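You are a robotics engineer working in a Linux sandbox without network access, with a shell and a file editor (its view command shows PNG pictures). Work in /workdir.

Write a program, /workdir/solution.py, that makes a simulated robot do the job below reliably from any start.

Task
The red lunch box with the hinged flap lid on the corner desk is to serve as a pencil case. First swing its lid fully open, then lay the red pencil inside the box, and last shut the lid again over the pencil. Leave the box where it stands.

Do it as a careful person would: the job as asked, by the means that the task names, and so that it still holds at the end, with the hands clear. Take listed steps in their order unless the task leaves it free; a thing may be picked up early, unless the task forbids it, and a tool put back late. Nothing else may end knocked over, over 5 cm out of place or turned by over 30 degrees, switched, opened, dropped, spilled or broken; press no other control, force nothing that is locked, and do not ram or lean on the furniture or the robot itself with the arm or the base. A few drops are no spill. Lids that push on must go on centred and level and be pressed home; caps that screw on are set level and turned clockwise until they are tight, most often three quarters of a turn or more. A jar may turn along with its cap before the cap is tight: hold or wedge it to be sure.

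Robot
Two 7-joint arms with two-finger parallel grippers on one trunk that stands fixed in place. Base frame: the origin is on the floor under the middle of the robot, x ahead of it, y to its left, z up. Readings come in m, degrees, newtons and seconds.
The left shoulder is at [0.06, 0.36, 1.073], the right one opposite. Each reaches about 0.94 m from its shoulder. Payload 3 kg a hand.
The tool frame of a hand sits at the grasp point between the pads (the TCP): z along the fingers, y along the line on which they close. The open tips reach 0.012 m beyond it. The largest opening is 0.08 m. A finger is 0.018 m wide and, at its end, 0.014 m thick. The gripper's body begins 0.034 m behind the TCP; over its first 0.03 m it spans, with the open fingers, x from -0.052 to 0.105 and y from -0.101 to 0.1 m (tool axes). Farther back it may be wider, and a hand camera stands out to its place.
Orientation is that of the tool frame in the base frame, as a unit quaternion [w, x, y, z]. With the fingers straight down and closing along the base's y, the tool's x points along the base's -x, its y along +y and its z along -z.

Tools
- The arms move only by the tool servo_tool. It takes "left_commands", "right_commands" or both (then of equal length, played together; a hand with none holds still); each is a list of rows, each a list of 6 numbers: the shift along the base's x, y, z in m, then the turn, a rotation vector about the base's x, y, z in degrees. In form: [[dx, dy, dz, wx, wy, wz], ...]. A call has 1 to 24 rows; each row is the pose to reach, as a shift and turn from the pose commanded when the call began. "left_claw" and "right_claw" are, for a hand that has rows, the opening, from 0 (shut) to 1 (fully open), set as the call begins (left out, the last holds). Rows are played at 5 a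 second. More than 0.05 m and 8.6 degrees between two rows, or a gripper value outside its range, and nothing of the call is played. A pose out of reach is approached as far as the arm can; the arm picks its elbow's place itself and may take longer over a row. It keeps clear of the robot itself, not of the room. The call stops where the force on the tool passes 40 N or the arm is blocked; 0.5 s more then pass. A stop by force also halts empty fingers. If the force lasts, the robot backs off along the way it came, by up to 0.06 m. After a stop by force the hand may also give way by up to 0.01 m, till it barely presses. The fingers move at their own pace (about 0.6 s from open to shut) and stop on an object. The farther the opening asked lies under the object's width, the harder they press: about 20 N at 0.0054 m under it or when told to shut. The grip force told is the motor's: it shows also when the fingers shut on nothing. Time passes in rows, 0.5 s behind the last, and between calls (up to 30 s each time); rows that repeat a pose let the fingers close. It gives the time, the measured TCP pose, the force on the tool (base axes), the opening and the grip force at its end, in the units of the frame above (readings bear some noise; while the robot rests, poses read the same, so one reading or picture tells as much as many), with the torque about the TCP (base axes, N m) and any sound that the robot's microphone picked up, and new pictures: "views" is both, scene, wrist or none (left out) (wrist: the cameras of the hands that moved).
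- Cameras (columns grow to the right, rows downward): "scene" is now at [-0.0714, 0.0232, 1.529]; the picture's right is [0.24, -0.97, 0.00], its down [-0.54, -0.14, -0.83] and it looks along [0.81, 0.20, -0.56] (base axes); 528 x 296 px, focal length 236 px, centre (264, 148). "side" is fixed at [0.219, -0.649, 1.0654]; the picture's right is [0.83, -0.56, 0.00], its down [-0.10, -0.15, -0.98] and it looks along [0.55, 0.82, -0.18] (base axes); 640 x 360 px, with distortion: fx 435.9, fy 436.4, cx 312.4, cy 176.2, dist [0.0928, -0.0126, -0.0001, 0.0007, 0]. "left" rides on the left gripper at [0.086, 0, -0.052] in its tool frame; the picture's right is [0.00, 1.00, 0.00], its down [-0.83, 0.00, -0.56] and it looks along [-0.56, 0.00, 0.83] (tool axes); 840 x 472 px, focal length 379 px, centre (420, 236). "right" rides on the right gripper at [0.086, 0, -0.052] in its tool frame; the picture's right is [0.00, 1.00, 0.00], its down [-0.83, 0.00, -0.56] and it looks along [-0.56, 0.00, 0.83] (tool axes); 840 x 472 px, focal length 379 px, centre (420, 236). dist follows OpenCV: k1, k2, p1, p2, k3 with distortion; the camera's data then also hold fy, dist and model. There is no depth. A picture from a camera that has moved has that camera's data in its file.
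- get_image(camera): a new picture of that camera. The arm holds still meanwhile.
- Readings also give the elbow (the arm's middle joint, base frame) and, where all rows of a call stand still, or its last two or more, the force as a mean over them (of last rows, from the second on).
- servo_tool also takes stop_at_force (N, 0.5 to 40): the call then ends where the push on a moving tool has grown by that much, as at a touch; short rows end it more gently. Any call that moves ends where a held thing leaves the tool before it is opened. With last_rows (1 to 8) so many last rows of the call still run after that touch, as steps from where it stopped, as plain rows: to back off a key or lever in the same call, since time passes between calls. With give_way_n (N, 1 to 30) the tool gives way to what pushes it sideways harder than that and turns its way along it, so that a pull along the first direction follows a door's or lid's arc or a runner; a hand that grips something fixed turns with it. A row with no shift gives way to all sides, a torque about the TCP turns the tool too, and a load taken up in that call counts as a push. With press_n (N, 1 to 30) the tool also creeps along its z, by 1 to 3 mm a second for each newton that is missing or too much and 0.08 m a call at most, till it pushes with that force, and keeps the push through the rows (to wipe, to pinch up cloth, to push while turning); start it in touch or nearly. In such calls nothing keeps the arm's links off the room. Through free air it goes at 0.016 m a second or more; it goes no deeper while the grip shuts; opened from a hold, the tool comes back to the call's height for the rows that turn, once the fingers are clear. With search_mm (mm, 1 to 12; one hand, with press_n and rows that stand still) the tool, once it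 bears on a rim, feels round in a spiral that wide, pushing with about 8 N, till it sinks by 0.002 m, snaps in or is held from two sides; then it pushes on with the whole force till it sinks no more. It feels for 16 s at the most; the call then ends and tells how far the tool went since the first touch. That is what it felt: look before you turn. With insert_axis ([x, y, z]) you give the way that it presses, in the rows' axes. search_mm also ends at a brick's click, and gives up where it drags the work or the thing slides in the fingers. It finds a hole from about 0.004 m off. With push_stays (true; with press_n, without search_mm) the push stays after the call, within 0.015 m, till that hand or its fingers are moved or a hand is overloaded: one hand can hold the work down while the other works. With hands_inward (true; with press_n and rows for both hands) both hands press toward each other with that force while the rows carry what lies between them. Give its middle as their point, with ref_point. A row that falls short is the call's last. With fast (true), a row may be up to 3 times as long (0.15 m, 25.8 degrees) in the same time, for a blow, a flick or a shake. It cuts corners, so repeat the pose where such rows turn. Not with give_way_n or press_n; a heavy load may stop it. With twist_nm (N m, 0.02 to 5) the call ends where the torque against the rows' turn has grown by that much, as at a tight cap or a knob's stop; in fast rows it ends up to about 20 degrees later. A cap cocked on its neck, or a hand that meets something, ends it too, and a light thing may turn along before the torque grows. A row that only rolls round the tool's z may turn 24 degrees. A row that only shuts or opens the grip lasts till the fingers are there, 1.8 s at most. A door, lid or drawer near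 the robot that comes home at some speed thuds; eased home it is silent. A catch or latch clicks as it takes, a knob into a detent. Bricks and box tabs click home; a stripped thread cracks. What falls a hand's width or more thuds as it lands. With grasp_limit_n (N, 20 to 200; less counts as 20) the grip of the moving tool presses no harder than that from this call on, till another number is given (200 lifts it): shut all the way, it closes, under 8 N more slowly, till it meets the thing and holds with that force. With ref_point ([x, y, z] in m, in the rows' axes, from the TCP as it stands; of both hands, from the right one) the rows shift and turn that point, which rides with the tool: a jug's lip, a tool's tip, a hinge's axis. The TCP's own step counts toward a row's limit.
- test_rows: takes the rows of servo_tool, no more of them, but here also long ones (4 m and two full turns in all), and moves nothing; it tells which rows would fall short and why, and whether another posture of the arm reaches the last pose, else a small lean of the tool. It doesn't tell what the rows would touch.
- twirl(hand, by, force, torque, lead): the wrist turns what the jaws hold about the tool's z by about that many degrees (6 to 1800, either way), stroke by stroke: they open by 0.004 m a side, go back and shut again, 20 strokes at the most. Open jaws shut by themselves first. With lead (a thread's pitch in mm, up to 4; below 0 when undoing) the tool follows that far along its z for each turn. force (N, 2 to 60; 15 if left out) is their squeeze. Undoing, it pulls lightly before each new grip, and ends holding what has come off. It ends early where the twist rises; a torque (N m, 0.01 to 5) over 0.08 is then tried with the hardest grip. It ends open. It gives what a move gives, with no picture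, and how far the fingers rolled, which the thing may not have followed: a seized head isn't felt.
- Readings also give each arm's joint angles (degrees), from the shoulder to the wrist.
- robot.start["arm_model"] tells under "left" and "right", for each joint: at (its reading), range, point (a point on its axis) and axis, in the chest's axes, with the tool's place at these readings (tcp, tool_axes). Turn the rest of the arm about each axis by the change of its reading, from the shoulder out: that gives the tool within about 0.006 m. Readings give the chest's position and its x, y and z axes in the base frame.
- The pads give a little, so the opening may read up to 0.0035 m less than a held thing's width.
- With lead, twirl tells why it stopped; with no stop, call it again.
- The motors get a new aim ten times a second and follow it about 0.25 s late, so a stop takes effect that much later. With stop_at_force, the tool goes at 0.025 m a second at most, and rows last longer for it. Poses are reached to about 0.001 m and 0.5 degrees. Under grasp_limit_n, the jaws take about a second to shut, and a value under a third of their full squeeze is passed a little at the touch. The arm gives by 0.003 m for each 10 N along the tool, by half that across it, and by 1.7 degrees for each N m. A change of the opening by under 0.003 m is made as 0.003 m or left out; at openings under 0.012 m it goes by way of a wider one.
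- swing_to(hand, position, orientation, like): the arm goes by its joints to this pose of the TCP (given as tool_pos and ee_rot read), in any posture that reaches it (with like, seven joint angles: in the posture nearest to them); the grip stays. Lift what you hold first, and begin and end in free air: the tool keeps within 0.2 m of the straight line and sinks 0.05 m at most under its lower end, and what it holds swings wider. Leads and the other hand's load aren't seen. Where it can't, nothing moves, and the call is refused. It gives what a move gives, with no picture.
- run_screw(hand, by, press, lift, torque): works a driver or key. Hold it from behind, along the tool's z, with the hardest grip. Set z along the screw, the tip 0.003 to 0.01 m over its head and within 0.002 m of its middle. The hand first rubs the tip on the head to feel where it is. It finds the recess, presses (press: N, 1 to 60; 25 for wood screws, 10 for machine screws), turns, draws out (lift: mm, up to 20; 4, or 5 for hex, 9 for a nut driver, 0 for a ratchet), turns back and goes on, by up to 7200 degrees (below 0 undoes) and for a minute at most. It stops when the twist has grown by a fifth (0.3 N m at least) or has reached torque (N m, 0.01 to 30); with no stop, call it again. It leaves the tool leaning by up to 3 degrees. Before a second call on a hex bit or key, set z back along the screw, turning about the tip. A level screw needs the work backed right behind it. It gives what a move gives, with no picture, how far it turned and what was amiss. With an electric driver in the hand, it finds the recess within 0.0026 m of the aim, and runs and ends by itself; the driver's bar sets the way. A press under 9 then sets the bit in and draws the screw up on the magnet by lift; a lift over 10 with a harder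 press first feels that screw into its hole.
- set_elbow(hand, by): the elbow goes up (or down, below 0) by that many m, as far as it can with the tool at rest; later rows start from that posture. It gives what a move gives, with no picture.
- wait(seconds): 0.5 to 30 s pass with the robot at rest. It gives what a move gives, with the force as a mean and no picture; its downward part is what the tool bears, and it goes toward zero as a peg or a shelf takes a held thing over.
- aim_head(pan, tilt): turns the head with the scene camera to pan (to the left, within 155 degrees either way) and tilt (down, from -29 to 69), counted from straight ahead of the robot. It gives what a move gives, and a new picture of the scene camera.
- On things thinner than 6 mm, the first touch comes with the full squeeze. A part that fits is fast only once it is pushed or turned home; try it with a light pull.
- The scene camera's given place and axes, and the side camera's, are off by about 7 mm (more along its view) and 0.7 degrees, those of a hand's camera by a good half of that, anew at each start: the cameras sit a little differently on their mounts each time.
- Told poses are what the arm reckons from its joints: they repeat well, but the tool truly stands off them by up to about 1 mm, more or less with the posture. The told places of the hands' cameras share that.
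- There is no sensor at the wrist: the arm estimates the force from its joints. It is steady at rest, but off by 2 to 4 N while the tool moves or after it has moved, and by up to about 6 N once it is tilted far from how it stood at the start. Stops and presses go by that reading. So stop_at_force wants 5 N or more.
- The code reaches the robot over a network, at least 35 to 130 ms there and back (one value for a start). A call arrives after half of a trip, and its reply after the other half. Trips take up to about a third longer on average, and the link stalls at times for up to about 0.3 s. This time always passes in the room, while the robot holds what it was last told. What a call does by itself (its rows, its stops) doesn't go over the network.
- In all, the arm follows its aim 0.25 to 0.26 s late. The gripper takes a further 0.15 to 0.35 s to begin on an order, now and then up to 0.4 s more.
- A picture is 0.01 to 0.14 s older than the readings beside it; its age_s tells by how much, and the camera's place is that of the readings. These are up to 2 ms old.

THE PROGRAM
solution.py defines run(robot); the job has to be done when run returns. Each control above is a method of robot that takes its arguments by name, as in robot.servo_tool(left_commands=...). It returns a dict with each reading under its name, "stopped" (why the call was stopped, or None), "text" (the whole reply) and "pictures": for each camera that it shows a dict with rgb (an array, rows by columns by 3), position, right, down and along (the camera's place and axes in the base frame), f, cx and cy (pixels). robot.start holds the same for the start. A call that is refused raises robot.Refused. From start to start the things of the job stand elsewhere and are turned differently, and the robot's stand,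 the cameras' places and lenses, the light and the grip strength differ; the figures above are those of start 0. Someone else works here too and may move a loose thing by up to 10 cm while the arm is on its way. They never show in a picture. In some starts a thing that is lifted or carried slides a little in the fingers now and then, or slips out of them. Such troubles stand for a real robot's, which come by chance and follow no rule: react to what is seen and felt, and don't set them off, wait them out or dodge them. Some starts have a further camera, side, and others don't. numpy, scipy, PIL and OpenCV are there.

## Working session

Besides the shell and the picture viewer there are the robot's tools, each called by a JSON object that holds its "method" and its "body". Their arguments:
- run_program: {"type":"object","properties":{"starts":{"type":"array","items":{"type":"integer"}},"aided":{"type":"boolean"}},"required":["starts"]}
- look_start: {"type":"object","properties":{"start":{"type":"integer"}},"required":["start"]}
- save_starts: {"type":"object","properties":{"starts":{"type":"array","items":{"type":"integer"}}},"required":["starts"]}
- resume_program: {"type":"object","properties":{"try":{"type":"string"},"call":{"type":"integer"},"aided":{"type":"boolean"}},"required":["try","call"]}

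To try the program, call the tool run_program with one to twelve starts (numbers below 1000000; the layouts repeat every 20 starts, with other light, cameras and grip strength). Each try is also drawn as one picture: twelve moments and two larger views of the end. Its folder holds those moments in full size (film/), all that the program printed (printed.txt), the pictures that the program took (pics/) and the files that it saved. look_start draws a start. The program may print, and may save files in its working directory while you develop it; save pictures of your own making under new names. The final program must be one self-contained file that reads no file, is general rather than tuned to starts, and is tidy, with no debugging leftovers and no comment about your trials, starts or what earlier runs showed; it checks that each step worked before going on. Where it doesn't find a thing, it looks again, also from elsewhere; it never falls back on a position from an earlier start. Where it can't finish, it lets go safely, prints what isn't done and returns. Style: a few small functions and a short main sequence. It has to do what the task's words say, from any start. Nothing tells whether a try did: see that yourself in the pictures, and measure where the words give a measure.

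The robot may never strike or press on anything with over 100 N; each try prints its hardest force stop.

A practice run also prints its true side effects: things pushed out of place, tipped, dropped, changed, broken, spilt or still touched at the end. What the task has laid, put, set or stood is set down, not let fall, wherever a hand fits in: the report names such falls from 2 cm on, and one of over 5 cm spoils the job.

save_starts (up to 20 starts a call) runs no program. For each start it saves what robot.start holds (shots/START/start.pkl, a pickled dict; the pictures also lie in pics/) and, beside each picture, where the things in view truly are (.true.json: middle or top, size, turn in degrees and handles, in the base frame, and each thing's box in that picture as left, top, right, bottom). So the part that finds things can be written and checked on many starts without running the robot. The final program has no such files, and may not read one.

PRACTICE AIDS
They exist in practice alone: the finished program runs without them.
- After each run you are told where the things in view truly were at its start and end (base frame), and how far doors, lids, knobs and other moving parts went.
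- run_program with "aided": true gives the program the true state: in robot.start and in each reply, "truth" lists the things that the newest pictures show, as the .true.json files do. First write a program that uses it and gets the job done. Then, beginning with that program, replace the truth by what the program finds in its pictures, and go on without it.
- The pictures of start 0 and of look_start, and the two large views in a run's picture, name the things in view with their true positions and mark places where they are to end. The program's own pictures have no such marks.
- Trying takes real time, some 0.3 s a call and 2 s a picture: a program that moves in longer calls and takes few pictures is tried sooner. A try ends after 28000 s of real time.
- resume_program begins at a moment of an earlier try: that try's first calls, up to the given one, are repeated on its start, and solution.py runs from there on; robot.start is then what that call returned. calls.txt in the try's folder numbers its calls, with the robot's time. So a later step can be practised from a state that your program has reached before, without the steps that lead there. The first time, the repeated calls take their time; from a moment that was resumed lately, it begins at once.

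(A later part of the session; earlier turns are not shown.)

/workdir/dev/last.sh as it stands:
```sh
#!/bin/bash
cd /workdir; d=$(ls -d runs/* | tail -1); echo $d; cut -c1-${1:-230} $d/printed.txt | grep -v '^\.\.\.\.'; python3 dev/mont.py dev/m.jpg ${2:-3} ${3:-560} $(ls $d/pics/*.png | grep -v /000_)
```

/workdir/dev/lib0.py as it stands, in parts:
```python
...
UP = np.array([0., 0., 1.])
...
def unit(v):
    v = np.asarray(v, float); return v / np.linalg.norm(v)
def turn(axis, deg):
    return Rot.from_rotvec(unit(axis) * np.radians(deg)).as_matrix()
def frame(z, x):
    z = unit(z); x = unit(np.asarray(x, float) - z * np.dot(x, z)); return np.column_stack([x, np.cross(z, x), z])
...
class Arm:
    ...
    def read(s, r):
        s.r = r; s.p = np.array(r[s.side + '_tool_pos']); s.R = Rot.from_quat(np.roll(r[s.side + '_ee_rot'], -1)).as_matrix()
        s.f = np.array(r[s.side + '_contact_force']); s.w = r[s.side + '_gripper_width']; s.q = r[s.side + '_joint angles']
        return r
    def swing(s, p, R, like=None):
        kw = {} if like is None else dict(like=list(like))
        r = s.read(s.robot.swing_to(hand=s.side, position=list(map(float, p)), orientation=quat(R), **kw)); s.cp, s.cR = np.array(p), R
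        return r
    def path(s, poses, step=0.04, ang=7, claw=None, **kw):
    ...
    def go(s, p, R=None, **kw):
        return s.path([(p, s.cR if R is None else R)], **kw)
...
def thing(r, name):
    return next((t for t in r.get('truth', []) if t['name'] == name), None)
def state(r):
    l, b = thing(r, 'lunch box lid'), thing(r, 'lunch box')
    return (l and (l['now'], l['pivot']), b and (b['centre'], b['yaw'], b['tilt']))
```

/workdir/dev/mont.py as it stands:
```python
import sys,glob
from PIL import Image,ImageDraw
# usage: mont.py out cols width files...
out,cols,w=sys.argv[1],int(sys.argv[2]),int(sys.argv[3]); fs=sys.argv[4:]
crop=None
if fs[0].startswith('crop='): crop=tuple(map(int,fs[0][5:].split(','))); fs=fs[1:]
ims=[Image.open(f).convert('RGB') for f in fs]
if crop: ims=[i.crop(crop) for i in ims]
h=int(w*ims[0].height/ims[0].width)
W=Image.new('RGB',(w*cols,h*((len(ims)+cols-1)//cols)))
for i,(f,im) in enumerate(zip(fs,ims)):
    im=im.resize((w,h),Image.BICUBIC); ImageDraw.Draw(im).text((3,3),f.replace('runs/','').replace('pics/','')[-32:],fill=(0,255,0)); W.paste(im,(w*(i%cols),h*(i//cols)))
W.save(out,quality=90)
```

View /workdir/dev/m.jpg

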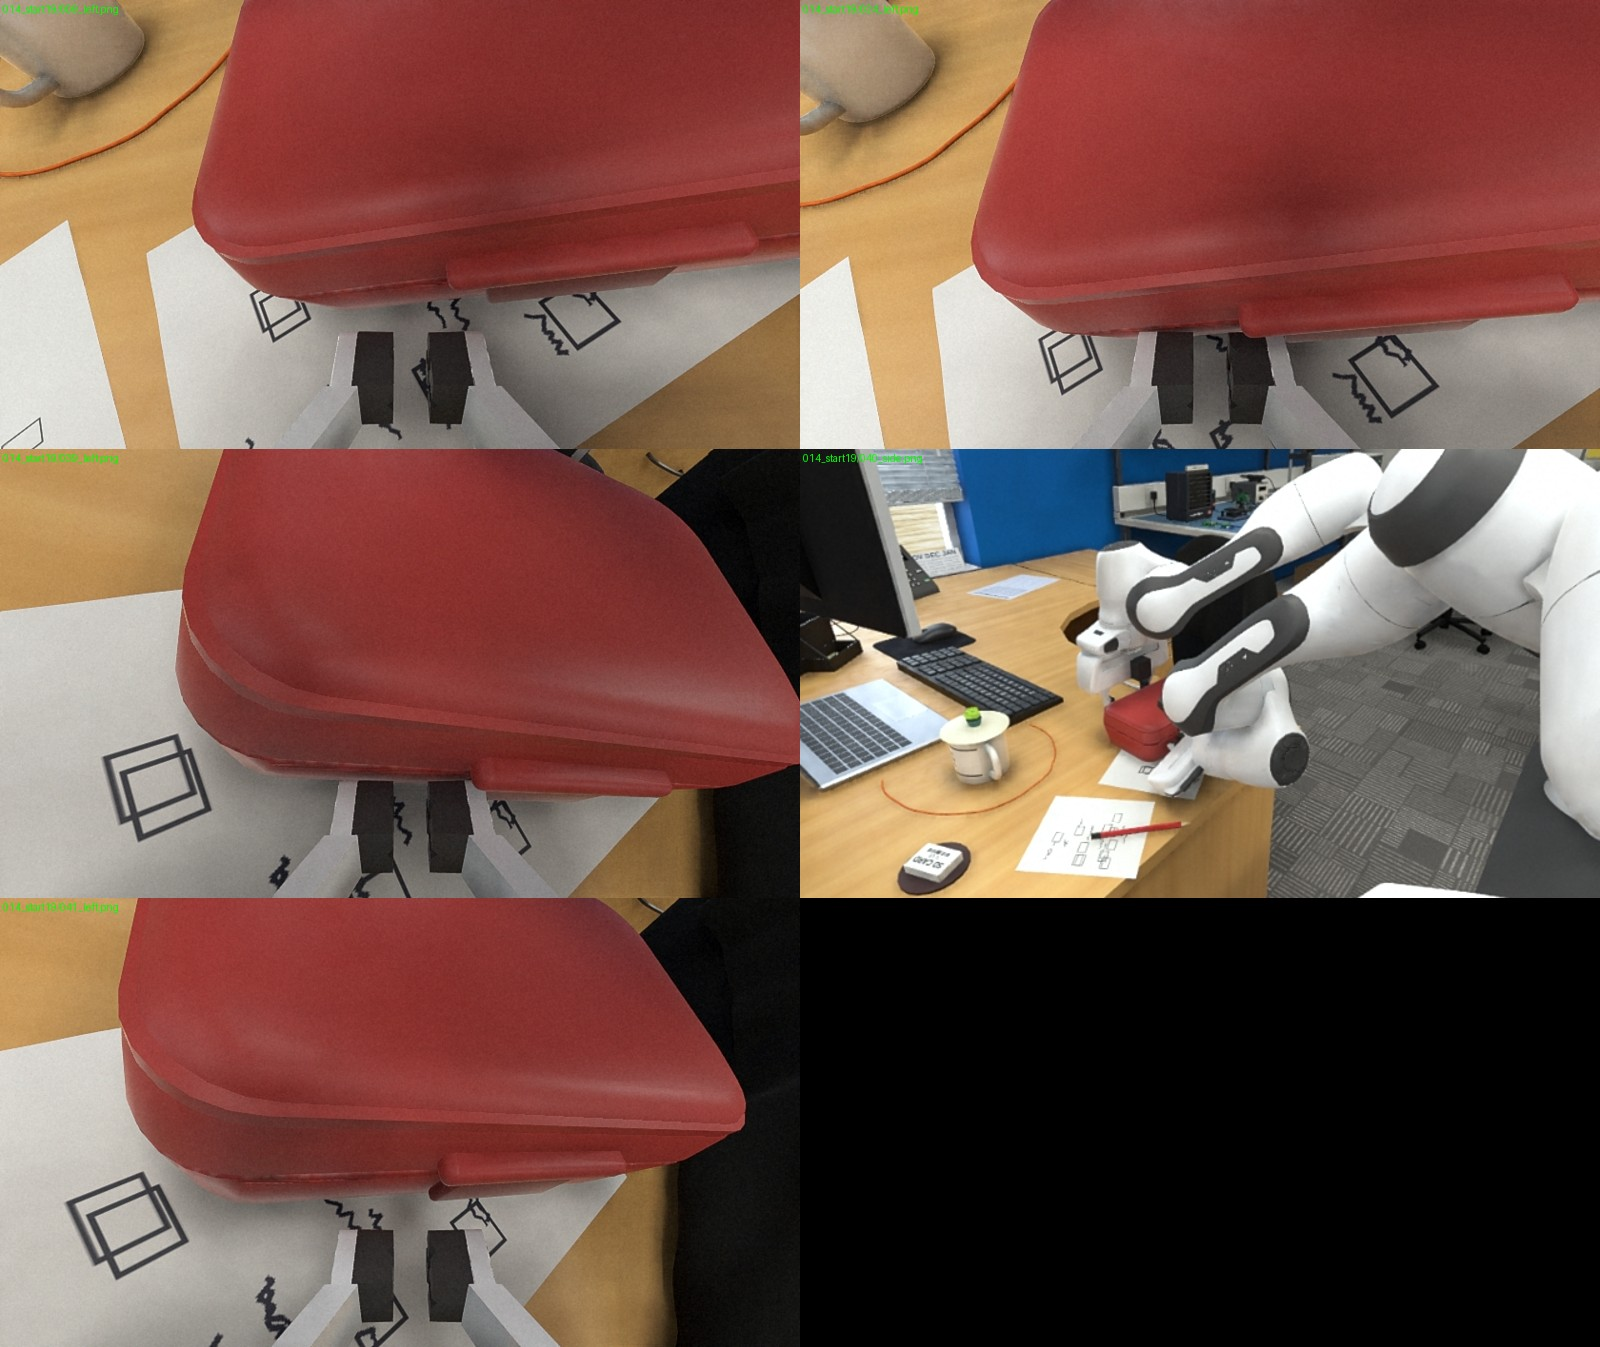

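```bash
cd /workdir; cat dev/e10.py; cat > dev/e13.py <<'EOF'
def run(robot):
    L, A = Arm(robot, 'left'), Arm(robot, 'right')
    lid = thing(robot.start, 'lunch box lid')
    piv = np.array(lid['pivot']); h = np.array(lid['handles'][0]); n = unit((h - piv) * [1, 1, 0]); a = -np.cross(UP, n)
    B = np.array([n, a, UP])
    def tilted(u, deg): return frame(u * np.sin(np.radians(deg)) - UP * np.cos(np.radians(deg)), UP)
    f0 = np.zeros(3); t0 = np.zeros(3); g0 = np.zeros(3)
    def say(t, r):
        L.read(r); A.read(r); s = state(r)
        print(t, 'Lf', np.round(B @ (L.f - f0), 1), 'T', np.round(B @ (np.array(r['left_wrist_torque']) - t0), 2), 'Rf', np.round(B @ (A.f - g0), 1), 'err', np.round(B @ (L.p - L.cp) * 1000, 1), s[0] and s[0][0], s[1], [l for l in r['text'].split('\n') if 'click' in l or 'thud' in l])
        if r['stopped']: print(r['stopped'])
    s = piv - n * .009 + a * .025; s[2] = .797
    A.go(s - n * .015 + UP * .1, frame(-UP, -n), claw=1); A.go(s - n * .015, step=.02); say('stop', A.go(s, step=.003))
    TH = 45
    R0 = tilted(-n, TH); sg = np.sign(R0[:, 1] @ a)
    tipA = np.array([.0095, -sg * .013, .0125])
    ax = np.cross(a, UP)
    def pose(dn, dz, roll):
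        R = turn(ax, roll) @ R0
        P = piv + n * (.140 + dn) + a * .042; P[2] = .7742 + dz
        return P - R @ tipA, R
    L.go(L.p * [1, 1, 0] + [-.1, 0, .98], claw=0)
    roll = 0
    p, R = pose(.06, .08, roll); L.swing(p, R)
    dn, dz = .01, .003
    say('near', L.path([pose(dn, dz, roll)], step=.02))
    dn = .004; L.path([pose(dn, dz, roll)], step=.002); f0 = L.f.copy(); t0 = np.array(L.r['left_wrist_torque']); g0 = np.array(L.r['right_contact_force'])
    while (L.f - f0) @ n < 7 and dn > -.035:
        dn -= .003; say('press %.3f' % dn, L.path([pose(dn, dz, roll)], step=.002))
    while (L.f - f0)[2] < 6 and dz > -.008:
        dz -= .0015; say('down %.4f' % dz, L.path([pose(dn, dz, roll)], step=.002))
    while (L.f - f0) @ n < 20 and dn > -.05:
        dn -= .003; say('press %.3f' % dn, L.path([pose(dn, dz, roll)], step=.002))
    robot.get_image(camera='left')
    for roll in range(2, 26, 2):
        say('roll %d' % roll, L.path([pose(dn, dz, roll)], step=.002, ang=1))
        if state(L.r)[1] and state(L.r)[1][2] > 4: break
    robot.get_image(camera='left'); robot.get_image(camera='side')
    say('back', L.path([pose(.03, dz + .01, roll)], step=.005, views='wrist'))
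    print('.' * 1500)
EOF
cat dev/lib0.py dev/e13.py > solution.py
```

```text
def run(robot):
    L, A = Arm(robot, 'left'), Arm(robot, 'right')
    lid = thing(robot.start, 'lunch box lid')
    piv = np.array(lid['pivot']); h = np.array(lid['handles'][0]); n = unit((h - piv) * [1, 1, 0]); a = np.cross(UP, n)
    ax = np.cross(n, UP)
    def tilted(u, deg): return frame(u * np.sin(np.radians(deg)) - UP * np.cos(np.radians(deg)), UP)
    def say(t, r):
        L.read(r); A.read(r); s = state(r)
        print(t, 'L', L.p, L.f, 'R', A.p, A.f, A.w, s[0] and s[0][0], s[1], [l for l in r['text'].split('\n') if 'click' in l or 'thud' in l])
    R0 = turn(ax, -10) @ frame(-UP, n)
    p0 = h + n * .005 + UP * .001
    A.go(p0 + n * .01 + UP * .1, R0)
    A.go(p0 + n * .01, R0, step=.02)
    A.go(p0, R0, step=.003)
    say('grip', A.path([(p0, R0)] * 6, claw=0, grasp_limit_n=200))
    q = piv + n * .085 - a * .120; q[2] = .783
    L.go(L.p * [1, 1, 0] + [-.1, 0, .98], claw=0)
    L.swing(q - a * .07 + UP * .1, tilted(a, 45))
    say('near', L.go(q - a * .015, step=.02))
    q = q + a * .008
    say('press', L.go(q, step=.002))
    for d in (.004, .008, .012, .015):
        say('down %s' % d, L.go(q - UP * d, step=.002))
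    def pose(d): T = turn(ax, d); return piv + T @ (p0 - piv), T @ R0
    for d in (.4, .8, 1.2, 1.6, 2, 2.5, 3, 4, 6, 9, 14, 20):
        say('open %s' % d, A.path([pose(d)], step=.004, ang=2))
    robot.get_image(camera='left'); robot.get_image(camera='right')
    say('release', A.path([pose(20)] * 6, claw=1))
    say('back', A.go(A.cp + n * .04, views='wrist'))
    print('.' * 1500)
```

{"method": "run_program", "body": {"starts": [19], "aided": true}}

```text
start 19: the program ran to its end; ended at 57 s after 43 calls; force stops 5, the hardest at 40 N; side effects: lunch box lid is still touched; picture: runs/015_start19/film.png
truly, at the start (base frame, m): lunch box lid middle [0.695, -0.105, 0.797], turned to -0.0 degrees (shut 0.0, open 105.0); pencil middle [0.551, 0.116, 0.734], turned -130.0 degrees; fleece wrap middle [0.77, -0.461, 0.79], its own corners [[1.067, -0.541, 0.765], [0.585, -0.187, 0.658], [0.689, -0.447, 0.42], [0.968, -0.583, 0.594]], 17% lying open; mug cover middle [0.865, 0.179, 0.834], turned 0.0 degrees; lunch box middle [0.698, -0.105, 0.752], turned -91.0 degrees; circuit sketch middle [0.607, 0.164, 0.73], its own corners [[0.499, 0.182, 0.73], [0.581, 0.058, 0.73], [0.714, 0.146, 0.73], [0.633, 0.27, 0.73]], 100% lying open; timing sketch middle [0.662, -0.068, 0.73], its own corners [[0.641, -0.221, 0.73], [0.791, -0.152, 0.73], [0.682, 0.084, 0.73], [0.532, 0.015, 0.731]], 100% lying open; mug middle [0.847, 0.182, 0.773], turned 170.0 degrees; memory card box middle [0.719, 0.331, 0.741], turned 20.0 degrees; silver first monitor middle [0.975, 0.389, 1.245], turned to 0.0 degrees (shut 0.0, open 25.0); test wire middle [0.834, 0.184, 0.731]; coaster middle [0.719, 0.331, 0.732], turned 0.0 degrees; pen middle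 [0.871, -0.2, 0.734], turned 0.0 degrees
truly, at the end (base frame, m): lunch box lid middle [0.719, -0.113, 0.797], turned to -0.0 degrees (shut 0.0, open 105.0); pencil middle [0.551, 0.116, 0.734], turned -130.0 degrees; timing sketch middle [0.668, -0.071, 0.73], its own corners [[0.645, -0.223, 0.73], [0.796, -0.156, 0.73], [0.692, 0.082, 0.73], [0.541, 0.015, 0.731]], 100% lying open; lunch box middle [0.721, -0.113, 0.752], turned -94.0 degrees; pen middle [0.871, -0.2, 0.734], turned 0.0 degrees; circuit sketch middle [0.607, 0.164, 0.73], its own corners [[0.499, 0.182, 0.73], [0.581, 0.058, 0.73], [0.714, 0.146, 0.73], [0.633, 0.27, 0.73]], 100% lying open; mug cover middle [0.865, 0.179, 0.834], turned 0.0 degrees; mug middle [0.847, 0.182, 0.773], turned 170.0 degrees; test wire middle [0.834, 0.184, 0.731]; fleece wrap middle [0.77, -0.461, 0.79], its own corners [[1.067, -0.541, 0.765], [0.585, -0.187, 0.658], [0.689, -0.447, 0.42], [0.968, -0.583, 0.594]], 17% lying open; keyboard middle [1.175, 0.016, 0.741], turned 0.0 degrees; office chair seat middle [0.915, -0.376, 0.556], turned to -0.0 degrees (shut 0.0, open 360.0); memory card box middle [0.719, 0.331, 0.741], turned 20.0 degrees; coaster middle [0.719, 0.331, 0.732], turned 0.0 degrees
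truly, parts that move: lunch box lid turns from 0 (shut) to 105 (open) degrees: -0 at the start, -0 to -0 on the way, -0 at the end; silver first monitor turns from 0 (shut) to 25 (open) degrees: 0 at the start, 0 to 0 on the way, 0 at the end; office chair seat turns from 0 (shut) to 360 (open) degrees: -0 at the start, -0 to -0 on the way, -0 at the end
e from after the stop); the commanded pose is now the measured one
roll 14 Lf [ 8.4  0.4 -2.7] T [ 0.09 -0.13 -0.02] Rf [-7.2 -1.4  1.5] err [ 3.9 -1.8 -2.5] -0.0 ([0.724, -0.114, 0.752], -95.0, 0) []
roll 16 Lf [ 7.9  0.6 -3. ] T [ 0.06 -0.18  0.05] Rf [-6.7 -1.1  1.5] err [ 4.  -1.9 -2.6] -0.0 ([0.724, -0.114, 0.752], -95.0, 0) []
roll 18 Lf [ 7.7  0.3 -3.6] T [-0.08  0.    0.  ] Rf [-7.4 -1.3  1.6] err [ 4.1 -1.5 -2.5] -0.0 ([0.724, -0.114, 0.752], -95.0, 0) []
roll 20 Lf [ 7.8 -0.5 -2.4] T [-0.19 -0.09  0.23] Rf [-7.1 -1.   1.5] err [ 3.9 -1.1 -2.9] -0.0 ([0.724, -0.114, 0.752], -95.0, 0) []
roll 22 Lf [ 7.8 -0.  -3.3] T [-0.08 -0.05  0.1 ] Rf [-7.2 -0.5  1.8] err [ 3.7 -0.8 -2.6] -0.0 ([0.724, -0.114, 0.752], -95.0, 0) []
roll 24 Lf [ 7.3 -0.6 -3.1] T [0.03 0.03 0.04] Rf [-6.7 -0.6  1.8] err [ 3.9 -1.3 -2.7] -0.0 ([0.724, -0.114, 0.752], -95.0, 0) []
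back Lf [-2.7 -1.1 -2.1] T [-0.07 -0.06  0.13] Rf [ 1.  -0.5  3.1] err [ 0.3 -0.4 -1.1] -0.0 ([0.721, -0.113, 0.752], -94.0, 0) []
............................................................................................................................................................................................................................................................................................................................................................................................................................................................................................................................................................................................................................................................................................................................................................................................................................................................................................................................................................................................................................................................................................................................................................................................................................................................................................................................................................................................................................................................................................................................................................
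```

```bash
cd /workdir; bash dev/last.sh 260 2 700
```

```text
runs/015_start19
stop Lf [ 0.3 -0.4 -0.3] T [-0.04 -0.02 -0.11] Rf [-0.1  0.8 -0.8] err [ 0.1 -0.   0.1] -0.0 ([0.698, -0.105, 0.752], -91.0, 0) []
near Lf [-0.6 -2.2  1.5] T [-0.14  0.    0.08] Rf [-0.3  0.7 -0.8] err [ 0.  -0.3  0.3] -0.0 ([0.698, -0.105, 0.752], -91.0, 0) []
press 0.001 Lf [0.  0.8 0.1] T [ 0.17  0.04 -0.02] Rf [0.  0.1 0. ] err [0.1 0.  0.5] -0.0 ([0.698, -0.105, 0.752], -91.0, 0) []
press -0.002 Lf [-0.6  0.8  0. ] T [ 0.13 -0.17  0.05] Rf [-0.1  0.1 -0.2] err [-0.2 -0.1 -0.1] -0.0 ([0.699, -0.105, 0.752], -92.0, 0) []
press -0.005 Lf [ 0.3  0.7 -0.8] T [ 0.07 -0.15  0.05] Rf [-0.4 -0.1  0. ] err [ 0.  -0.5 -0. ] -0.0 ([0.701, -0.105, 0.752], -93.0, 0) []
press -0.008 Lf [3.2 0.7 0. ] T [ 0.04 -0.19  0.03] Rf [-2.3 -0.1  0.5] err [ 1.4 -0.3  0.3] -0.0 ([0.703, -0.104, 0.752], -92.0, 0) []
press -0.011 Lf [6.8 0.6 0.8] T [ 0.07 -0.06  0.03] Rf [-5.6 -0.4  1.3] err [ 3.  -1.   0.3] -0.0 ([0.704, -0.105, 0.752], -92.0, 0) []
press -0.014 Lf [9.5 0.5 1.2] T [ 0.05 -0.12 -0.02] Rf [-9.1 -1.1  1.8] err [ 4.6 -2.   0.7] -0.0 ([0.705, -0.105, 0.752], -92.0, 0) []
down 0.0015 Lf [10.   0.3  2. ] T [ 0.02 -0.07 -0.03] Rf [-9.4 -1.2  1.8] err [ 4.6 -1.8  0.9] -0.0 ([0.706, -0.105, 0.752], -92.0, 0) []
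down 0.0000 Lf [9.3 0.2 1.4] T [ 0.11 -0.01  0.11] Rf [-9.6 -1.2  1.7] err [ 4.4 -1.6  0.4] 0.0 ([0.705, -0.105, 0.752], -92.0, 0) []
   !! stopped in row 1 (left hand): the force on the tool passed its limit a []
down -0.0015 Lf [ 0.3  1.1 -0.6] T [ 0.12 -0.14  0.  ] Rf [-1.  -0.7  0.2] err [0. 0. 0.] 0.0 ([0.706, -0.107, 0.752], -92.0, 0) []
stopped in row 1 (left hand): the force on the tool passed its limit at 40 N (the readings are from after the stop); the commanded pose is now the measured one
   !! stopped in row 2 (left hand): the force on the tool passed its limit a []
down -0.0030 Lf [0.  0.8 0.1] T [ 0.02 -0.13 -0.07] Rf [-2.1 -0.7  0. ] err [0. 0. 0.] -0.0 ([0.706, -0.108, 0.752], -92.0, 0) []
stopped in row 2 (left hand): the force on the tool passed its limit at 40 N (the readings are from after the stop); the commanded pose is now the measured one
   !! stopped in row 4 (left hand): the force on the tool passed its limit a []
down -0.0045 Lf [-0.9  0.7  0.6] T [ 0.09 -0.07  0.07] Rf [-1.7 -0.2  0.1] err [0. 0. 0.] -0.0 ([0.707, -0.109, 0.752], -92.0, 0) []
stopped in row 4 (left hand): the force on the tool passed its limit at 40 N (the readings are from after the stop); the commanded pose is now the measured one
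down -0.0060 Lf [ 2.9 -0.9 11.4] T [ 0.01 -0.28  0.1 ] Rf [-4.3  0.   0.8] err [ 1.1 -2.4  5.9] -0.0 ([0.708, -0.11, 0.752], -93.0, 0) []
press -0.017 Lf [ 7.2  0.2 12.3] T [ 0.07 -0.44  0.  ] Rf [-6.8 -0.5  1.2] err [ 2.9 -2.2  5.8] -0.0 ([0.709, -0.11, 0.752], -93.0, 0) []
press -0.020 Lf [10.9  1.5 12.5] T [ 0.17 -0.41 -0.05] Rf [-8.6 -0.5  1.5] err [ 4.8 -2.9  5.7] -0.0 ([0.71, -0.111, 0.752], -93.0, 0) []
press -0.023 Lf [14.8  1.8 13.4] T [ 0.02 -0.29  0.02] Rf [-12.5  -0.1   2.6] err [ 5.5 -3.5  6.2] -0.0 ([0.712, -0.112, 0.752], -93.0, 0) []
   !! stopped in row 2 (left hand): the force on the tool passed its limit a []
press -0.026 Lf [0.  0.1 1.3] T [-0.01 -0.01  0.1 ] Rf [-1.6 -0.4  0.4] err [0. 0. 0.] -0.0 ([0.713, -0.112, 0.752], -93.0, 0) []
stopped in row 2 (left hand): the force on the tool passed its limit at 40 N (the readings are from after the stop); the commanded pose is now the measured one
press -0.029 Lf [15.6  0.2 15.1] T [-0.07 -0.36 -0.01] Rf [-11.5  -0.8   2. ] err [ 5.8 -4.2  5.8] -0.0 ([0.717, -0.113, 0.752], -94.0, 0) []
press -0.032 Lf [19.6  1.7 14.9] T [ 0.17 -0.37  0.05] Rf [-14.6  -0.5   2.7] err [ 6.9 -4.4  5.8] -0.0 ([0.719, -0.114, 0.752], -94.0, 0) []
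press -0.035 Lf [21.8  2.  15.3] T [ 0.2  -0.37 -0.02] Rf [-17.5  -1.3   3.1] err [ 8.7 -4.9  5.8] -0.0 ([0.72, -0.114, 0.752], -94.0, 0) []
roll 2 Lf [20.5  1.3 13.7] T [ 0.12 -0.25 -0.01] Rf [-18.5  -1.    3.2] err [ 8.2 -4.4  5.9] -0.0 ([0.72, -0.114, 0.752], -94.0, 0) []
roll 4 Lf [19.5  1.2 13.8] T [ 0.16 -0.23 -0.11] Rf [-18.4  -1.4   3.3] err [ 8.3 -4.5  5.2] -0.0 ([0.72, -0.114, 0.752], -94.0, 0) []
roll 6 Lf [18.7  0.5 12.2] T [ 0.03 -0.11 -0.06] Rf [-18.9  -1.3   3. ] err [ 8.1 -4.7  4.5] -0.0 ([0.721, -0.114, 0.752], -94.0, 0) []
roll 8 Lf [19.9  0.3 12.3] T [ 0.14 -0.12  0.07] Rf [-19.3  -1.3   2.9] err [ 8.  -4.8  4.4] -0.0 ([0.721, -0.114, 0.752], -94.0, 0) []
roll 10 Lf [18.6  0.2 11.7] T [0.17 0.06 0.01] Rf [-18.2  -1.3   2.9] err [ 8.2 -4.9  4.1] -0.0 ([0.721, -0.114, 0.752], -94.0, 0) []
   !! stopped in row 2 (left hand): the force on the tool passed its limit a []
roll 12 Lf [ 1.7 -0.4  1.4] T [-0.01 -0.16  0.26] Rf [-0.8 -1.7  0.5] err [0. 0. 0.] -0.0 ([0.721, -0.114, 0.752], -94.0, 0) []
stopped in row 2 (left hand): the force on the tool passed its limit at 40 N (the readings are from after the stop); the commanded pose is now the measured one
roll 14 Lf [ 8.4  0.4 -2.7] T [ 0.09 -0.13 -0.02] Rf [-7.2 -1.4  1.5] err [ 3.9 -1.8 -2.5] -0.0 ([0.724, -0.114, 0.752], -95.0, 0) []
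roll 16 Lf [ 7.9  0.6 -3. ] T [ 0.06 -0.18  0.05] Rf [-6.7 -1.1  1.5] err [ 4.  -1.9 -2.6] -0.0 ([0.724, -0.114, 0.752], -95.0, 0) []
roll 18 Lf [ 7.7  0.3 -3.6] T [-0.08  0.    0.  ] Rf [-7.4 -1.3  1.6] err [ 4.1 -1.5 -2.5] -0.0 ([0.724, -0.114, 0.752], -95.0, 0) []
roll 20 Lf [ 7.8 -0.5 -2.4] T [-0.19 -0.09  0.23] Rf [-7.1 -1.   1.5] err [ 3.9 -1.1 -2.9] -0.0 ([0.724, -0.114, 0.752], -95.0, 0) []
roll 22 Lf [ 7.8 -0.  -3.3] T [-0.08 -0.05  0.1 ] Rf [-7.2 -0.5  1.8] err [ 3.7 -0.8 -2.6] -0.0 ([0.724, -0.114, 0.752], -95.0, 0) []
roll 24 Lf [ 7.3 -0.6 -3.1] T [0.03 0.03 0.04] Rf [-6.7 -0.6  1.8] err [ 3.9 -1.3 -2.7] -0.0 ([0.724, -0.114, 0.752], -95.0, 0) []
back Lf [-2.7 -1.1 -2.1] T [-0.07 -0.06  0.13] Rf [ 1.  -0.5  3.1] err [ 0.3 -0.4 -1.1] -0.0 ([0.721, -0.113, 0.752], -94.0, 0) []
```

```bash
cd /workdir; cat >> dev/lib0.py <<'EOF'
def both(goals, step=0.002, ang=1.0, tries=3, **kw):
    """goals: [(arm, p, R)], moved together; repeated after a force stop"""
    for k in range(tries):
        n = 1
        for s, p, R in goals:
            n = max(n, int(np.ceil(max(np.linalg.norm(p - s.cp) / step, np.degrees(Rot.from_matrix(R @ s.cR.T).magnitude()) / ang))))
        n = min(n, 24); a = dict(kw)
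        for s, p, R in goals:
            d = np.r_[p - s.cp, Rot.from_matrix(R @ s.cR.T).as_rotvec(degrees=True)]
            a[s.side + '_commands'] = [(d * i / n).tolist() for i in range(1, n + 1)]
        r = goals[0][0].robot.servo_tool(**a)
        bad = r['stopped'] or 'out of reach' in r['text']
        for s, p, R in goals:
            s.read(r); s.cp, s.cR = (s.p, s.R) if bad else (p, R)
        if not bad: break
        print('   !!', str(r['stopped'])[:60])
    return r
EOF
cat > dev/e14.py <<'EOF'
def run(robot):
    L, A = Arm(robot, 'left'), Arm(robot, 'right')
    lid = thing(robot.start, 'lunch box lid')
    piv = np.array(lid['pivot']); h = np.array(lid['handles'][0]); n = unit((h - piv) * [1, 1, 0]); a = -np.cross(UP, n)
    B = np.array([n, a, UP])
    def tilted(u, deg): return frame(u * np.sin(np.radians(deg)) - UP * np.cos(np.radians(deg)), UP)
    f0 = np.zeros(3); t0 = np.zeros(3); g0 = np.zeros(3)
    def say(t, r):
        L.read(r); A.read(r); s = state(r)
        print(t, 'Lf', np.round(B @ (L.f - f0), 1), 'T', np.round(B @ (np.array(r['left_wrist_torque']) - t0), 2), 'Rf', np.round(B @ (A.f - g0), 1), 'err', np.round(B @ (L.p - L.cp) * 1000, 1), s[0] and s[0][0], s[1], [l for l in r['text'].split('\n') if 'click' in l or 'thud' in l])
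    s = piv - n * .007 + a * .025; s[2] = .797; Rs = frame(-UP, -n)
    A.go(s - n * .015 + UP * .1, Rs, claw=1); A.go(s - n * .015, step=.02); say('stop', A.go(s, step=.003))
    W, TH = .010, 46
    R0 = tilted(-n, TH); sg = np.sign(R0[:, 1] @ a)
    R0 = turn(UP, 3 * np.sign(np.cross(UP, -a) @ n)) @ R0
    tipA = np.array([.0095, sg * (W / 2 + .013), .0125])
    ax = np.cross(UP, a)
    def pose(dn, dz, roll):
        R = turn(ax, roll) @ R0
        P = piv + n * (.140 + dn) + a * .063; P[2] = .7742 + dz
        return P - R @ tipA, R
    def go(): return both([(L, *pose(dn, dz, roll)), (A, s, Rs)])
    L.go(L.p * [1, 1, 0] + [-.1, 0, .98], claw=W / .08)
    roll = -14
    p, R = pose(.06, .08, roll); L.swing(p, R)
    dn, dz = .01, .003
    say('near', L.path([pose(dn, dz, roll)], step=.02))
    dn = .004; go(); f0 = L.f.copy(); t0 = np.array(L.r['left_wrist_torque']); g0 = np.array(L.r['right_contact_force'])
    while (L.f - f0) @ n < 3 and dn > -.035:
        dn -= .002; say('press %.3f' % dn, go())
    while (L.f - f0)[2] < 6 and dz > -.008:
        dz -= .0015; say('down %.4f' % dz, go())
    while (L.f - f0) @ n < 8 and dn > -.035:
        dn -= .002; say('press %.3f' % dn, go())
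    robot.get_image(camera='left')
    for roll in range(-12, 22, 2):
        say('roll %d' % roll, go())
        if state(L.r)[1] and state(L.r)[1][2] > 4: break
    robot.get_image(camera='left'); robot.get_image(camera='side')
    say('back', L.path([pose(.03, dz + .005, roll)], step=.005, views='wrist'))
    print('.' * 1500)
EOF
cat dev/lib0.py dev/e14.py > solution.py
```

```text
(no output)
```

{"method": "run_program", "body": {"starts": [19], "aided": true}}

```text
start 19: the program ran to its end; ended at 50 s after 40 calls; force stops 0; side effects: none; picture: runs/016_start19/film.png
truly, at the start (base frame, m): lunch box lid middle [0.695, -0.105, 0.797], turned to -0.0 degrees (shut 0.0, open 105.0); pencil middle [0.551, 0.116, 0.734], turned -130.0 degrees; fleece wrap middle [0.77, -0.461, 0.79], its own corners [[1.067, -0.541, 0.765], [0.585, -0.187, 0.658], [0.689, -0.447, 0.42], [0.968, -0.583, 0.594]], 17% lying open; mug cover middle [0.865, 0.179, 0.834], turned 0.0 degrees; lunch box middle [0.698, -0.105, 0.752], turned -91.0 degrees; circuit sketch middle [0.607, 0.164, 0.73], its own corners [[0.499, 0.182, 0.73], [0.581, 0.058, 0.73], [0.714, 0.146, 0.73], [0.633, 0.27, 0.73]], 100% lying open; timing sketch middle [0.662, -0.068, 0.73], its own corners [[0.641, -0.221, 0.73], [0.791, -0.152, 0.73], [0.682, 0.084, 0.73], [0.532, 0.015, 0.731]], 100% lying open; mug middle [0.847, 0.182, 0.773], turned 170.0 degrees; memory card box middle [0.719, 0.331, 0.741], turned 20.0 degrees; silver first monitor middle [0.975, 0.389, 1.245], turned to 0.0 degrees (shut 0.0, open 25.0); test wire middle [0.834, 0.184, 0.731]; coaster middle [0.719, 0.331, 0.732], turned 0.0 degrees; pen middle [0.871, -0.2, 0.734], turned 0.0 degrees
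truly, at the end (base frame, m): lunch box lid middle [0.694, -0.101, 0.797], turned to -0.0 degrees (shut 0.0, open 105.0); timing sketch middle [0.663, -0.068, 0.73], its own corners [[0.643, -0.221, 0.73], [0.792, -0.151, 0.73], [0.683, 0.085, 0.73], [0.533, 0.015, 0.731]], 100% lying open; lunch box middle [0.697, -0.101, 0.752], turned -92.0 degrees; pen middle [0.871, -0.2, 0.734], turned 0.0 degrees; circuit sketch middle [0.607, 0.164, 0.73], its own corners [[0.499, 0.182, 0.73], [0.581, 0.058, 0.73], [0.714, 0.146, 0.73], [0.633, 0.27, 0.73]], 100% lying open; mug middle [0.847, 0.182, 0.773], turned 170.0 degrees; mug cover middle [0.865, 0.179, 0.834], turned 0.0 degrees; fleece wrap middle [0.77, -0.461, 0.79], its own corners [[1.067, -0.541, 0.765], [0.585, -0.187, 0.658], [0.689, -0.447, 0.42], [0.968, -0.583, 0.594]], 17% lying open; office chair seat middle [0.915, -0.376, 0.556], turned to -0.0 degrees (shut 0.0, open 360.0); memory card box middle [0.719, 0.331, 0.741], turned 20.0 degrees; coaster middle [0.719, 0.331, 0.732], turned 0.0 degrees; keyboard middle [1.175, 0.016, 0.741], turned 0.0 degrees
truly, parts that move: lunch box lid turns from 0 (shut) to 105 (open) degrees: -0 at the start, -0 to -0 on the way, -0 at the end; silver first monitor turns from 0 (shut) to 25 (open) degrees: 0 at the start, 0 to 0 on the way, 0 at the end; office chair seat turns from 0 (shut) to 360 (open) degrees: -0 at the start, -0 to -0 on the way, -0 at the end
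.9  1.8] err [ 4.4 -1.6 -1.5] -0.0 ([0.703, -0.106, 0.753], -92.0, 1) []
roll 10 Lf [ 5.9 -0.9 -2.7] T [-0.03  0.1   0.18] Rf [-8.2 -0.7  1.7] err [ 4.6 -1.4 -1.5] 0.0 ([0.702, -0.105, 0.754], -92.0, 2) []
roll 12 Lf [ 5.8 -0.8 -2.4] T [-0.04  0.13  0.29] Rf [-8.5 -0.8  1.4] err [ 4.6 -1.  -1.1] 0.0 ([0.702, -0.104, 0.755], -92.0, 3) []
roll 14 Lf [ 7.2  0.1 -1.9] T [-0.1   0.    0.21] Rf [-9.4  0.2  1.6] err [ 4.5 -1.6 -1.3] 0.0 ([0.702, -0.105, 0.755], -92.0, 3) []
roll 16 Lf [ 6.9 -0.9 -2.1] T [0.04 0.07 0.16] Rf [-9.2 -0.2  1.5] err [ 4.1 -1.4 -1.1] 0.0 ([0.702, -0.104, 0.756], -92.0, 4) []
roll 18 Lf [ 6.9 -1.  -1.7] T [-0.17  0.09  0.24] Rf [-9.4  0.2  1.3] err [ 4.2 -1.4 -1.2] 0.0 ([0.702, -0.103, 0.756], -92.0, 4) []
roll 20 Lf [ 6.4 -0.1 -1. ] T [-0.13  0.25  0.17] Rf [-9.4  0.1  1.5] err [ 4.5 -1.8 -1.2] 0.0 ([0.701, -0.103, 0.757], -92.0, 5) []
back Lf [-3.9 -1.1 -0.5] T [-0.04  0.2   0.08] Rf [-0.7  0.4 -0.3] err [-0.  -0.4 -0.1] -0.0 ([0.697, -0.101, 0.752], -92.0, 0) []
.........................................................................................................................................................................................................................................................................................................................................................................................................................................................................................................................................................................................................................................................................................................................................................................................................................................................................................................................................................................................................................................................................................................................................................................................................................................................................................................................................................................................................................................................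...................................................................................................
```

```bash
cd /workdir; bash dev/last.sh 260 2 700
```

```text
runs/016_start19
stop Lf [-0.9 -0.5  0. ] T [-0.02  0.03 -0.12] Rf [-0.2  0.9 -0.9] err [-0.  -0.1  0. ] -0.0 ([0.698, -0.105, 0.752], -91.0, 0) []
near Lf [ 0.2 -1.4  1.3] T [-0.05  0.    0.04] Rf [-0.3  0.3  0.1] err [ 0.4 -0.7 -0.6] -0.0 ([0.698, -0.105, 0.752], -91.0, 0) []
press 0.002 Lf [-0.4  0.3  0.3] T [ 0.11 -0.    0.09] Rf [ 0.1 -0.1 -0.1] err [ 0.1 -0.3 -0.4] -0.0 ([0.698, -0.105, 0.752], -91.0, 0) []
press 0.000 Lf [-0.4  0.2  0.5] T [ 0.13 -0.09  0.23] Rf [ 0.1 -0.1 -0.3] err [ 0.1  0.3 -0.2] -0.0 ([0.698, -0.105, 0.752], -91.0, 0) []
press -0.002 Lf [ 0.   0.3 -0.3] T [ 0.15 -0.06  0.08] Rf [-0.1 -0.1 -0.1] err [ 0.5  0.1 -0.1] -0.0 ([0.698, -0.105, 0.752], -92.0, 0) []
press -0.004 Lf [0.8 0.6 0. ] T [ 0.1  -0.1   0.14] Rf [-0.2  0.   0. ] err [ 0.3 -0.4  0.2] -0.0 ([0.699, -0.105, 0.752], -92.0, 0) []
press -0.006 Lf [ 3.1  0.4 -0.7] T [-0.02 -0.04  0.14] Rf [-2.4 -0.2  0.7] err [ 1.  -0.9  0.3] -0.0 ([0.701, -0.105, 0.752], -92.0, 0) []
down 0.0015 Lf [3.1 0.3 1.2] T [-0.03 -0.07  0.13] Rf [-2.6 -0.2  0.7] err [ 1.4 -1.3  1.4] -0.0 ([0.701, -0.105, 0.752], -92.0, 0) []
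down 0.0000 Lf [ 2.8 -0.6  2.8] T [0.02 0.09 0.22] Rf [-4.  -1.2  1.1] err [ 1.2 -1.2  1.4] -0.0 ([0.701, -0.106, 0.752], -92.0, 0) []
down -0.0015 Lf [ 3.3 -0.7  6.3] T [-0.04  0.02  0.22] Rf [-4.7 -1.5  0.9] err [ 1.2 -1.7  2.6] -0.0 ([0.701, -0.106, 0.752], -92.0, 0) []
press -0.008 Lf [ 3.6 -0.4  0.2] T [-0.04  0.17  0.3 ] Rf [-5.1 -1.4  1. ] err [ 2.2 -0.7 -0.8] -0.0 ([0.701, -0.106, 0.752], -92.0, 0) []
press -0.010 Lf [ 5.8 -0.1 -0.3] T [0.11 0.06 0.23] Rf [-5.8 -1.1  1.6] err [ 3.3 -1.1 -1. ] -0.0 ([0.702, -0.106, 0.752], -92.0, 0) []
press -0.012 Lf [ 8.1  0.4 -0.8] T [ 0.09 -0.02  0.26] Rf [-7.9 -1.2  1.8] err [ 4.5 -1.7 -1.3] -0.0 ([0.703, -0.107, 0.752], -92.0, 0) []
roll -12 Lf [ 8.2  0.1 -1.6] T [ 0.11 -0.07  0.25] Rf [-8.4 -1.2  2. ] err [ 4.4 -1.7 -0.7] -0.0 ([0.703, -0.106, 0.752], -92.0, 0) []
roll -10 Lf [ 7.5 -0.3 -2.2] T [ 0.1  -0.02  0.28] Rf [-8.2 -0.9  2.3] err [ 4.4 -1.3 -0.9] -0.0 ([0.703, -0.106, 0.752], -92.0, 0) []
roll -8 Lf [ 6.5  0.2 -1.9] T [ 0.07 -0.13  0.2 ] Rf [-7.6 -1.2  2. ] err [ 4.3 -1.8 -0.9] -0.0 ([0.703, -0.107, 0.752], -92.0, 0) []
roll -6 Lf [ 5.7  0.1 -1.9] T [0.16 0.14 0.21] Rf [-7.9 -1.   2.4] err [ 4.4 -1.7 -1.4] -0.0 ([0.703, -0.106, 0.752], -92.0, 0) []
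roll -4 Lf [ 6.7  0.1 -2.6] T [-0.09  0.    0.15] Rf [-8.2 -1.1  2.3] err [ 4.4 -2.  -1. ] -0.0 ([0.703, -0.107, 0.752], -92.0, 0) []
roll -2 Lf [ 7.5 -0.1 -1.8] T [ 0.19 -0.02  0.34] Rf [-8.7 -1.1  2.5] err [ 4.1 -1.6 -1.4] -0.0 ([0.703, -0.107, 0.752], -92.0, 0) []
roll 0 Lf [ 7.4  0.6 -1.2] T [0.19 0.09 0.22] Rf [-8.1 -0.7  2.3] err [ 4.3 -1.4 -1.2] -0.0 ([0.703, -0.107, 0.752], -92.0, 0) []
roll 2 Lf [ 8.3  1.  -2. ] T [ 0.04 -0.04  0.13] Rf [-8.5 -1.   2.2] err [ 4.  -1.4 -1.2] -0.0 ([0.703, -0.106, 0.752], -92.0, 0) []
roll 4 Lf [ 8.1  0.5 -1.4] T [-0.05  0.14  0.13] Rf [-8.3 -0.6  2. ] err [ 4.1 -1.3 -1.6] -0.0 ([0.703, -0.106, 0.752], -92.0, 1) []
roll 6 Lf [ 7.9  0.7 -1.8] T [ 0.05 -0.01  0.23] Rf [-8.1 -0.8  1.9] err [ 4.3 -1.9 -1.6] -0.0 ([0.703, -0.106, 0.753], -92.0, 1) []
roll 8 Lf [ 7.7  0.2 -1.9] T [0.12 0.1  0.15] Rf [-8.6 -0.9  1.8] err [ 4.4 -1.6 -1.5] -0.0 ([0.703, -0.106, 0.753], -92.0, 1) []
roll 10 Lf [ 5.9 -0.9 -2.7] T [-0.03  0.1   0.18] Rf [-8.2 -0.7  1.7] err [ 4.6 -1.4 -1.5] 0.0 ([0.702, -0.105, 0.754], -92.0, 2) []
roll 12 Lf [ 5.8 -0.8 -2.4] T [-0.04  0.13  0.29] Rf [-8.5 -0.8  1.4] err [ 4.6 -1.  -1.1] 0.0 ([0.702, -0.104, 0.755], -92.0, 3) []
roll 14 Lf [ 7.2  0.1 -1.9] T [-0.1   0.    0.21] Rf [-9.4  0.2  1.6] err [ 4.5 -1.6 -1.3] 0.0 ([0.702, -0.105, 0.755], -92.0, 3) []
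roll 16 Lf [ 6.9 -0.9 -2.1] T [0.04 0.07 0.16] Rf [-9.2 -0.2  1.5] err [ 4.1 -1.4 -1.1] 0.0 ([0.702, -0.104, 0.756], -92.0, 4) []
roll 18 Lf [ 6.9 -1.  -1.7] T [-0.17  0.09  0.24] Rf [-9.4  0.2  1.3] err [ 4.2 -1.4 -1.2] 0.0 ([0.702, -0.103, 0.756], -92.0, 4) []
roll 20 Lf [ 6.4 -0.1 -1. ] T [-0.13  0.25  0.17] Rf [-9.4  0.1  1.5] err [ 4.5 -1.8 -1.2] 0.0 ([0.701, -0.103, 0.757], -92.0, 5) []
back Lf [-3.9 -1.1 -0.5] T [-0.04  0.2   0.08] Rf [-0.7  0.4 -0.3] err [-0.  -0.4 -0.1] -0.0 ([0.697, -0.101, 0.752], -92.0, 0) []
```

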